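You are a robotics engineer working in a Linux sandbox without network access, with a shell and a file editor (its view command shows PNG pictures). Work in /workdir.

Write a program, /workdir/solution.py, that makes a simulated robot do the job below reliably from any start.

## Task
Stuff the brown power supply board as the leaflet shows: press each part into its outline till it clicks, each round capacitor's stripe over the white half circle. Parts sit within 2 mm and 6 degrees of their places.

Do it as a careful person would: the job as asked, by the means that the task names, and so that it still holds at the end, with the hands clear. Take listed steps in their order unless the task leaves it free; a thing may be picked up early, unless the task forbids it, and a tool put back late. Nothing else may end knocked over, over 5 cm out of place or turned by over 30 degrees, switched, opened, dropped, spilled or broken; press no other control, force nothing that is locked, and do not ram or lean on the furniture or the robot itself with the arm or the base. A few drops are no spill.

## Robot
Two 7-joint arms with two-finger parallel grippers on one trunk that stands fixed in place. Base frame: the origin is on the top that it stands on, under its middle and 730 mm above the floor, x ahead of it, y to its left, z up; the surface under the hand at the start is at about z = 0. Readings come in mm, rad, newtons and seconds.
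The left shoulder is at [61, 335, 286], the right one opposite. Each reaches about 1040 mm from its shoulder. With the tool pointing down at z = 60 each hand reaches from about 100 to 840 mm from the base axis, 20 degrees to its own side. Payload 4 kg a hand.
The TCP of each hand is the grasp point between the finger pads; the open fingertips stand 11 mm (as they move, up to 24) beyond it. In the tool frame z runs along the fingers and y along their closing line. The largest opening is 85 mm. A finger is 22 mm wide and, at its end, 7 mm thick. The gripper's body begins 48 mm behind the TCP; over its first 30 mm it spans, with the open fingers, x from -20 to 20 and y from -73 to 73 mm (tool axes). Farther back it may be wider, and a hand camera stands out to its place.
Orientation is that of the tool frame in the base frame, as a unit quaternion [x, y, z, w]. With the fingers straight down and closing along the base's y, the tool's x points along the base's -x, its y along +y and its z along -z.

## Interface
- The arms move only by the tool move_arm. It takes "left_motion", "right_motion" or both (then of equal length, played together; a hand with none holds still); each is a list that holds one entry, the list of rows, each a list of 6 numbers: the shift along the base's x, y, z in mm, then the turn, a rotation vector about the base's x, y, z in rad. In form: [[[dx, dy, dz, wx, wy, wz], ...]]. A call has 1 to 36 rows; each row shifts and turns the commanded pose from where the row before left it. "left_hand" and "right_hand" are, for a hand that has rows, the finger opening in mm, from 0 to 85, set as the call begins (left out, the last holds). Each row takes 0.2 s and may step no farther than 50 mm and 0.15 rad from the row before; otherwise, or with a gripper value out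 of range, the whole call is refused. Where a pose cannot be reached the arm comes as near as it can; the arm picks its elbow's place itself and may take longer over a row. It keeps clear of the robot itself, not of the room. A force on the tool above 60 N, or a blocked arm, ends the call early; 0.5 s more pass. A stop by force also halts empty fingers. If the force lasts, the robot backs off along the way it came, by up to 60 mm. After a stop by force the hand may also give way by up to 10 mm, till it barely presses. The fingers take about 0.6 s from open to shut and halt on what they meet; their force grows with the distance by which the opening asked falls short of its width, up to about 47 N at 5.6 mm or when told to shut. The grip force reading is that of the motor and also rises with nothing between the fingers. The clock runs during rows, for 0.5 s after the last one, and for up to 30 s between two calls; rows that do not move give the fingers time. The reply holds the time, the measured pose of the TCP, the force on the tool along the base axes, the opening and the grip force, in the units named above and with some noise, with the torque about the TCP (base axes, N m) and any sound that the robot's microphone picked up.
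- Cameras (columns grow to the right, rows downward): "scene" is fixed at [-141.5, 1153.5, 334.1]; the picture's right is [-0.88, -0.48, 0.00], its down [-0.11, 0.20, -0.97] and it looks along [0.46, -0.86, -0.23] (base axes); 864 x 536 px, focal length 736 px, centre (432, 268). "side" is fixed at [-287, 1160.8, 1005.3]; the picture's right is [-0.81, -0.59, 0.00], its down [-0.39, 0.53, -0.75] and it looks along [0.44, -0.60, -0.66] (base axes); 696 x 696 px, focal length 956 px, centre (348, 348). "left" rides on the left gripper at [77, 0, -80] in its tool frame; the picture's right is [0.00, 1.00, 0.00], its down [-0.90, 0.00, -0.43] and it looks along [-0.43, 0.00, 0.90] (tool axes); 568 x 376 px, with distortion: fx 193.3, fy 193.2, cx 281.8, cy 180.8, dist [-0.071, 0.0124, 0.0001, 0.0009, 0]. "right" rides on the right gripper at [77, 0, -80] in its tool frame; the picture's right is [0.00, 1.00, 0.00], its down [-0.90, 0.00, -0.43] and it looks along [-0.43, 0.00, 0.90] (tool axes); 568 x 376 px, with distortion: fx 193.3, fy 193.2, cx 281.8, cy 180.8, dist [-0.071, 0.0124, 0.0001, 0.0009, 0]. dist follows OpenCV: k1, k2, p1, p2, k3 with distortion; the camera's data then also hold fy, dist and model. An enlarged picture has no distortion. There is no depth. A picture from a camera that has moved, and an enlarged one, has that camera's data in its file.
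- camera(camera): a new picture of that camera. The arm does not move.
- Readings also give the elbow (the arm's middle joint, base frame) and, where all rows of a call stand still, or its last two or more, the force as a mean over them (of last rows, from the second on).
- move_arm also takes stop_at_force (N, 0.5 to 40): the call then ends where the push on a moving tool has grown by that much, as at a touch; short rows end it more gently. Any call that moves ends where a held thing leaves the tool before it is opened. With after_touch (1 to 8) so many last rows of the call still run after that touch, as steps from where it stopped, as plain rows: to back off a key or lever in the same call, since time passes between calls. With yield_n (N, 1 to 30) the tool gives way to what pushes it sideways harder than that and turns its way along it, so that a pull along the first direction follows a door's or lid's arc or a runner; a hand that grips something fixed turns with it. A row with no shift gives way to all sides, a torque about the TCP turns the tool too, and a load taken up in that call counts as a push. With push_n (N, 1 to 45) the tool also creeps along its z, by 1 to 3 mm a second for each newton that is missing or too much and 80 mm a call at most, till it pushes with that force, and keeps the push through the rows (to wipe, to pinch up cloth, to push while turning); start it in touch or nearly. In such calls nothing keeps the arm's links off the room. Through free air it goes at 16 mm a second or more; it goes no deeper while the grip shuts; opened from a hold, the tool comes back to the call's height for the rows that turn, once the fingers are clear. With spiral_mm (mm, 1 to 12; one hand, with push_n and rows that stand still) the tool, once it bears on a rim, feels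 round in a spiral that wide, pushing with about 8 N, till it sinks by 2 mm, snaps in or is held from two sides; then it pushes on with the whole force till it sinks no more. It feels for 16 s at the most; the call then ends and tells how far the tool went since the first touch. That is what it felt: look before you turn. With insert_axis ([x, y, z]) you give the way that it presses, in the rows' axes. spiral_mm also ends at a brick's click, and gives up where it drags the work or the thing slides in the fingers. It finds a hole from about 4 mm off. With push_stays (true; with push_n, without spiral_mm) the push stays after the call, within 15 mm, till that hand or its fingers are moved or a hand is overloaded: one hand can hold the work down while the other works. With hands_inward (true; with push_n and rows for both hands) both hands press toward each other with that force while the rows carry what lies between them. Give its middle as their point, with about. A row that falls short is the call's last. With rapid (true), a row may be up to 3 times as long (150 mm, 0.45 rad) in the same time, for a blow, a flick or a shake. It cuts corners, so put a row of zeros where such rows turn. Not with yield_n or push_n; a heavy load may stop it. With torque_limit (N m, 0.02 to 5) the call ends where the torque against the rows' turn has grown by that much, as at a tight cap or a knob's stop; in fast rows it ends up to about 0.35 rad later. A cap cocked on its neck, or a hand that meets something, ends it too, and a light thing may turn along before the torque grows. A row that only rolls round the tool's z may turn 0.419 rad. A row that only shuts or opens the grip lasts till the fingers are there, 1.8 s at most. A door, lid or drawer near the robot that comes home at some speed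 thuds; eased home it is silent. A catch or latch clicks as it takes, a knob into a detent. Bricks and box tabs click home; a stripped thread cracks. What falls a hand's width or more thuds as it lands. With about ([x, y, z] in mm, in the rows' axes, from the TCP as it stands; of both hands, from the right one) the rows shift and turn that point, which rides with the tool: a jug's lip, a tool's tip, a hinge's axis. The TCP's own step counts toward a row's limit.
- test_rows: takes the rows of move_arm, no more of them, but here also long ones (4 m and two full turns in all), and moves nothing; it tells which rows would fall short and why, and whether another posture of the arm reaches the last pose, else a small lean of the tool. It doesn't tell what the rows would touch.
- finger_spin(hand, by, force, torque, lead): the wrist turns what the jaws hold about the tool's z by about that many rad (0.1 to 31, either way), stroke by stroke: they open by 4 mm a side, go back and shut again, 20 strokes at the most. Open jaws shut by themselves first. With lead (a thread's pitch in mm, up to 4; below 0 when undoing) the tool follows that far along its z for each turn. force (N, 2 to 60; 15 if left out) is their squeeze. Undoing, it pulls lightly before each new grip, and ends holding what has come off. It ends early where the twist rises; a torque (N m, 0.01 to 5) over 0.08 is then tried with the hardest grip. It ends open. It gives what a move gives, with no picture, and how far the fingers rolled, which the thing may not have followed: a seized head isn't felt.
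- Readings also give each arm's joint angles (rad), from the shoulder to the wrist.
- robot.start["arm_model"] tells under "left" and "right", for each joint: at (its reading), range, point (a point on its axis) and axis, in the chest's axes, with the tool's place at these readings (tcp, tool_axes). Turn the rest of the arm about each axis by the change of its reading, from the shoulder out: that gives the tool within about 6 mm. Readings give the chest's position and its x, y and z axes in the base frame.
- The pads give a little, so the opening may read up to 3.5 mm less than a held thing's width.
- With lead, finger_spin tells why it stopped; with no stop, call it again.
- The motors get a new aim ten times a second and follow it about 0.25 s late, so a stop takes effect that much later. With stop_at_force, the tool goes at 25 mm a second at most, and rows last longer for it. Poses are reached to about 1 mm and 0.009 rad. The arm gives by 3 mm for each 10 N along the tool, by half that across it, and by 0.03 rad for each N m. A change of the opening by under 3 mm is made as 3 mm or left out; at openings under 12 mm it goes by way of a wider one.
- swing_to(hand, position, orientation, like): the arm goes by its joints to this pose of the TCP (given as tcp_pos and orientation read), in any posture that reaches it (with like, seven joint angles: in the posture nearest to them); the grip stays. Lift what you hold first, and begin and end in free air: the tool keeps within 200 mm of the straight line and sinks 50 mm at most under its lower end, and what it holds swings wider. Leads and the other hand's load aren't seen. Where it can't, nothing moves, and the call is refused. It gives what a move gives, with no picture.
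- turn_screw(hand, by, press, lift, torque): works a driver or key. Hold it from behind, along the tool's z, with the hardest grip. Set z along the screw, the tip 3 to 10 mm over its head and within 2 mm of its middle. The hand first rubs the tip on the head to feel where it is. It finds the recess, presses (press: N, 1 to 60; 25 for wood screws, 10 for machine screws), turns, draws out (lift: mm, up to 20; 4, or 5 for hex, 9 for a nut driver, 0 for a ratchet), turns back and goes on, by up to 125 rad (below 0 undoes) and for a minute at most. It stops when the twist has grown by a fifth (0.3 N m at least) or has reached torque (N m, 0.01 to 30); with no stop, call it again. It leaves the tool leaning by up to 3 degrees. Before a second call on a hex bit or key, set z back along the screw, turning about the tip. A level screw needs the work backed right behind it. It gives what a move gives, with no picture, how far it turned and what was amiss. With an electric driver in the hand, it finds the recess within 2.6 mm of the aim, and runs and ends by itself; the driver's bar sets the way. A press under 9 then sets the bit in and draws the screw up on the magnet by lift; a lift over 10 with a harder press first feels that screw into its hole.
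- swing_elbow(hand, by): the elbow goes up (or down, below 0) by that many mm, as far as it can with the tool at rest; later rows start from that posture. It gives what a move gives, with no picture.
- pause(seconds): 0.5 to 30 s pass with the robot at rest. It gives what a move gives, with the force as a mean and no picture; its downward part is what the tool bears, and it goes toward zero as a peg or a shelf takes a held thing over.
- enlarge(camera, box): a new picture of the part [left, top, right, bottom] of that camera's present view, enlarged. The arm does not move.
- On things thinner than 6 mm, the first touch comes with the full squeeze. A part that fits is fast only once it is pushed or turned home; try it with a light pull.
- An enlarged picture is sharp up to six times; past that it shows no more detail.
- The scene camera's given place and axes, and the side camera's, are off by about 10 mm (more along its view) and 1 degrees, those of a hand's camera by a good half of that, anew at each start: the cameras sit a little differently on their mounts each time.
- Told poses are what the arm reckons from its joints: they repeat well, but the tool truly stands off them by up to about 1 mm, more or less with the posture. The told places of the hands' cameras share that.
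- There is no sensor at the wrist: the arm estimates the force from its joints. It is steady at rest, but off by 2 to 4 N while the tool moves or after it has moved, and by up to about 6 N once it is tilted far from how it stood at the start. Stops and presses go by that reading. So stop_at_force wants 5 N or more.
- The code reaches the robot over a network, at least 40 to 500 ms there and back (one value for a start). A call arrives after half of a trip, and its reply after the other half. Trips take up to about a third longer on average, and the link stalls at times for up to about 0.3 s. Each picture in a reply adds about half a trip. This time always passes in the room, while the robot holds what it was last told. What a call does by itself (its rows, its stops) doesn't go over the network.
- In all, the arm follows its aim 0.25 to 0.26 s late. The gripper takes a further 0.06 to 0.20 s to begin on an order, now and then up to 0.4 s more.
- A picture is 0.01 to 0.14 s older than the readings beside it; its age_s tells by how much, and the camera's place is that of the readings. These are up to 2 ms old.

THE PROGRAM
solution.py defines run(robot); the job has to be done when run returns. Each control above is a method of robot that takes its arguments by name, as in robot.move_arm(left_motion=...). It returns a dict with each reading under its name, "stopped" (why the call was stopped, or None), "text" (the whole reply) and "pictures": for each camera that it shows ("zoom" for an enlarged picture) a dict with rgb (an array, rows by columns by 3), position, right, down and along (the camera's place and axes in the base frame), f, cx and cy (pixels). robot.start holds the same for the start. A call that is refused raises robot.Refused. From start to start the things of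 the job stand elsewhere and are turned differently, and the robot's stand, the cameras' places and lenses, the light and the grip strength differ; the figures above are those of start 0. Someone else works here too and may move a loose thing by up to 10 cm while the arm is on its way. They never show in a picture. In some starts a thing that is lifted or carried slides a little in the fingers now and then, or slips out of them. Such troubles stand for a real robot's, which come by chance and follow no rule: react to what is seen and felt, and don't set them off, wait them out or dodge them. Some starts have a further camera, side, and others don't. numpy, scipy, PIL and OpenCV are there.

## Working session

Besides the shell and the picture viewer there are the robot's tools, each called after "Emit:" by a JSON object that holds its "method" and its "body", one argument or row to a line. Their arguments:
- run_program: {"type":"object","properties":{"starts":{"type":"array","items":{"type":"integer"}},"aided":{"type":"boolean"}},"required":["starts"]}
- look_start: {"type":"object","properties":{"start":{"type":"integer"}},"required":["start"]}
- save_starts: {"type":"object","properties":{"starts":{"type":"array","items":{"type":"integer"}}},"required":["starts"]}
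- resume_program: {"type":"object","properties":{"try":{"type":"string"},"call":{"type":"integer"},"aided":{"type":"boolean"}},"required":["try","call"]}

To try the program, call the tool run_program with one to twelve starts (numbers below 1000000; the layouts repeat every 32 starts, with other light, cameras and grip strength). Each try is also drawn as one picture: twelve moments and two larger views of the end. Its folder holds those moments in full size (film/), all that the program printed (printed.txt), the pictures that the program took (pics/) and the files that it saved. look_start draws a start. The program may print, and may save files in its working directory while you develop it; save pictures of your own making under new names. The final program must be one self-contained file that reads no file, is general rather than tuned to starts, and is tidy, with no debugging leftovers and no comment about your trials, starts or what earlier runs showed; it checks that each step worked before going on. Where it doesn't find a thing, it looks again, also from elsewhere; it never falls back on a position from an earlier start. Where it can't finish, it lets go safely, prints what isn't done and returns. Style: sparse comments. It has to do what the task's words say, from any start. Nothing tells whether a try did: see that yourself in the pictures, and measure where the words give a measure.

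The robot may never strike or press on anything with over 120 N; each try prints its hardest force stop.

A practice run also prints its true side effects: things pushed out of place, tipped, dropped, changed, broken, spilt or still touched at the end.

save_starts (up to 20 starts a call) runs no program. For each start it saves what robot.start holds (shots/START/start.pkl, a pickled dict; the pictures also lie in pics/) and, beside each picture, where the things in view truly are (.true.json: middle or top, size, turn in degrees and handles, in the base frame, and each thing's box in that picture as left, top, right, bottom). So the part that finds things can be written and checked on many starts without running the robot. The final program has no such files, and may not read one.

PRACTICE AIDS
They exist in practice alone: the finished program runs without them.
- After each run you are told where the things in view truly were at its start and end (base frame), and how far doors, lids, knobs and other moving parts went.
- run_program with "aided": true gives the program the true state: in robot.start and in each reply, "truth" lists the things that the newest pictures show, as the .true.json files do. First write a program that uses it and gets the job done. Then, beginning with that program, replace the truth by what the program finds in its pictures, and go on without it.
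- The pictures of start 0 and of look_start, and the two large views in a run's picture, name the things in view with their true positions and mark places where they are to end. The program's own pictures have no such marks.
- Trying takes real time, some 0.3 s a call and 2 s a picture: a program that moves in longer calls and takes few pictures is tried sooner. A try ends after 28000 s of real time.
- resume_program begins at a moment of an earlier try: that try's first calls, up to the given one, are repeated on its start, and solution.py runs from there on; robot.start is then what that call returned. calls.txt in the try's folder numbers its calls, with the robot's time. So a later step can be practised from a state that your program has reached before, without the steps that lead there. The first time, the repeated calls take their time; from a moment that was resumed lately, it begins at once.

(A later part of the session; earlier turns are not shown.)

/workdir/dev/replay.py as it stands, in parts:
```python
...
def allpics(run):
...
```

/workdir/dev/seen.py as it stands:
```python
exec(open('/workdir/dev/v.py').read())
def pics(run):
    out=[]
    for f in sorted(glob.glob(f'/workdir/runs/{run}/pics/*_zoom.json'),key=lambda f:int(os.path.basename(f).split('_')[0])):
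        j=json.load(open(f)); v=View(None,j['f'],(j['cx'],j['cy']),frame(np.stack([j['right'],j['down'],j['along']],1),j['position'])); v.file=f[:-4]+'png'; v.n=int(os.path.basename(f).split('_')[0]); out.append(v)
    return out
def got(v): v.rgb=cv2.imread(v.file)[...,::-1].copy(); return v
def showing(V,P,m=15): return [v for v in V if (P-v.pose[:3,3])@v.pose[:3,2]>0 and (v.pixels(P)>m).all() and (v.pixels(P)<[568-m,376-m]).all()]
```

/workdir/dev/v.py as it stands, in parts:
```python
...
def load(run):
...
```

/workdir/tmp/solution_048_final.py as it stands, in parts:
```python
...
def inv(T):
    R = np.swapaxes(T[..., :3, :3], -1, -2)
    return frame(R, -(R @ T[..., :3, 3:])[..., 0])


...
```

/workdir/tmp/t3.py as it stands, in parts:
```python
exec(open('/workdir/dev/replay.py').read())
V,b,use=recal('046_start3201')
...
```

```bash
cd /workdir && cat > tmp/chk6468.py <<'E'
exec(open('/workdir/dev/replay.py').read())
import cv2
V=allpics('048_start6468')
P=np.array([98,205,8.])
tiles=[]
for v in V:
    q=inv(v.pose)@np.r_[P,1]
    if q[2]<40: continue
    j=json.load(open(v.file[:-3]+'json'))
    u=j['f']*q[0]/q[2]+j['cx']; w=j['f']*q[1]/q[2]+j['cy']
    if j.get('dist') is not None:
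        if np.hypot(q[0],q[1])/q[2]>1.6: continue
        K=np.array([[j['f'],0,j['cx']],[0,j.get('fy',j['f']),j['cy']],[0,0,1.]])
        u,w=cv2.projectPoints(q[None,:3].copy(),np.zeros(3),np.zeros(3),K,np.array(j['dist'],float))[0].ravel()
    im=cv2.imread(v.file)
    if not(8<u<im.shape[1]-8 and 8<w<im.shape[0]-8): continue
    r=max(12,int(70*j['f']/q[2]))
    c=cv2.getRectSubPix(im,(2*r,2*r),(float(u),float(w)))
    c=cv2.resize(c,(150,150),interpolation=cv2.INTER_AREA if r>75 else cv2.INTER_CUBIC)
    cv2.putText(c,str(v.n),(2,14),0,0.5,(0,0,255),1)
    tiles.append(c)
print(len(tiles))
idx=np.linspace(0,len(tiles)-1,min(60,len(tiles))).astype(int)
T=[tiles[i] for i in idx]
while len(T)%10: T.append(np.zeros_like(T[0]))
cv2.imwrite('/workdir/tmp/chk6468.png',np.vstack([np.hstack(T[i:i+10]) for i in range(0,len(T),10)]))
E
timeout 300 python3 tmp/chk6468.py; cmp solution.py tmp/solution_048_final.py && echo same
```

```text
39
same
```

View /workdir/tmp/chk6468.png

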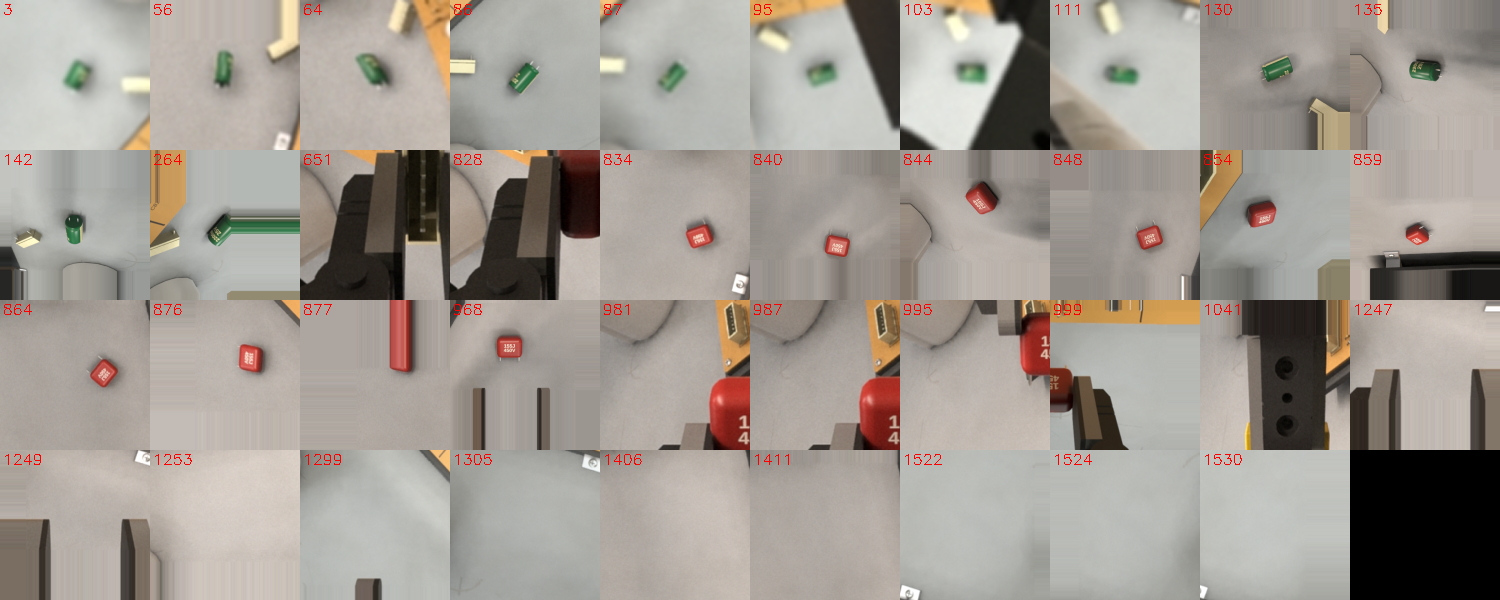

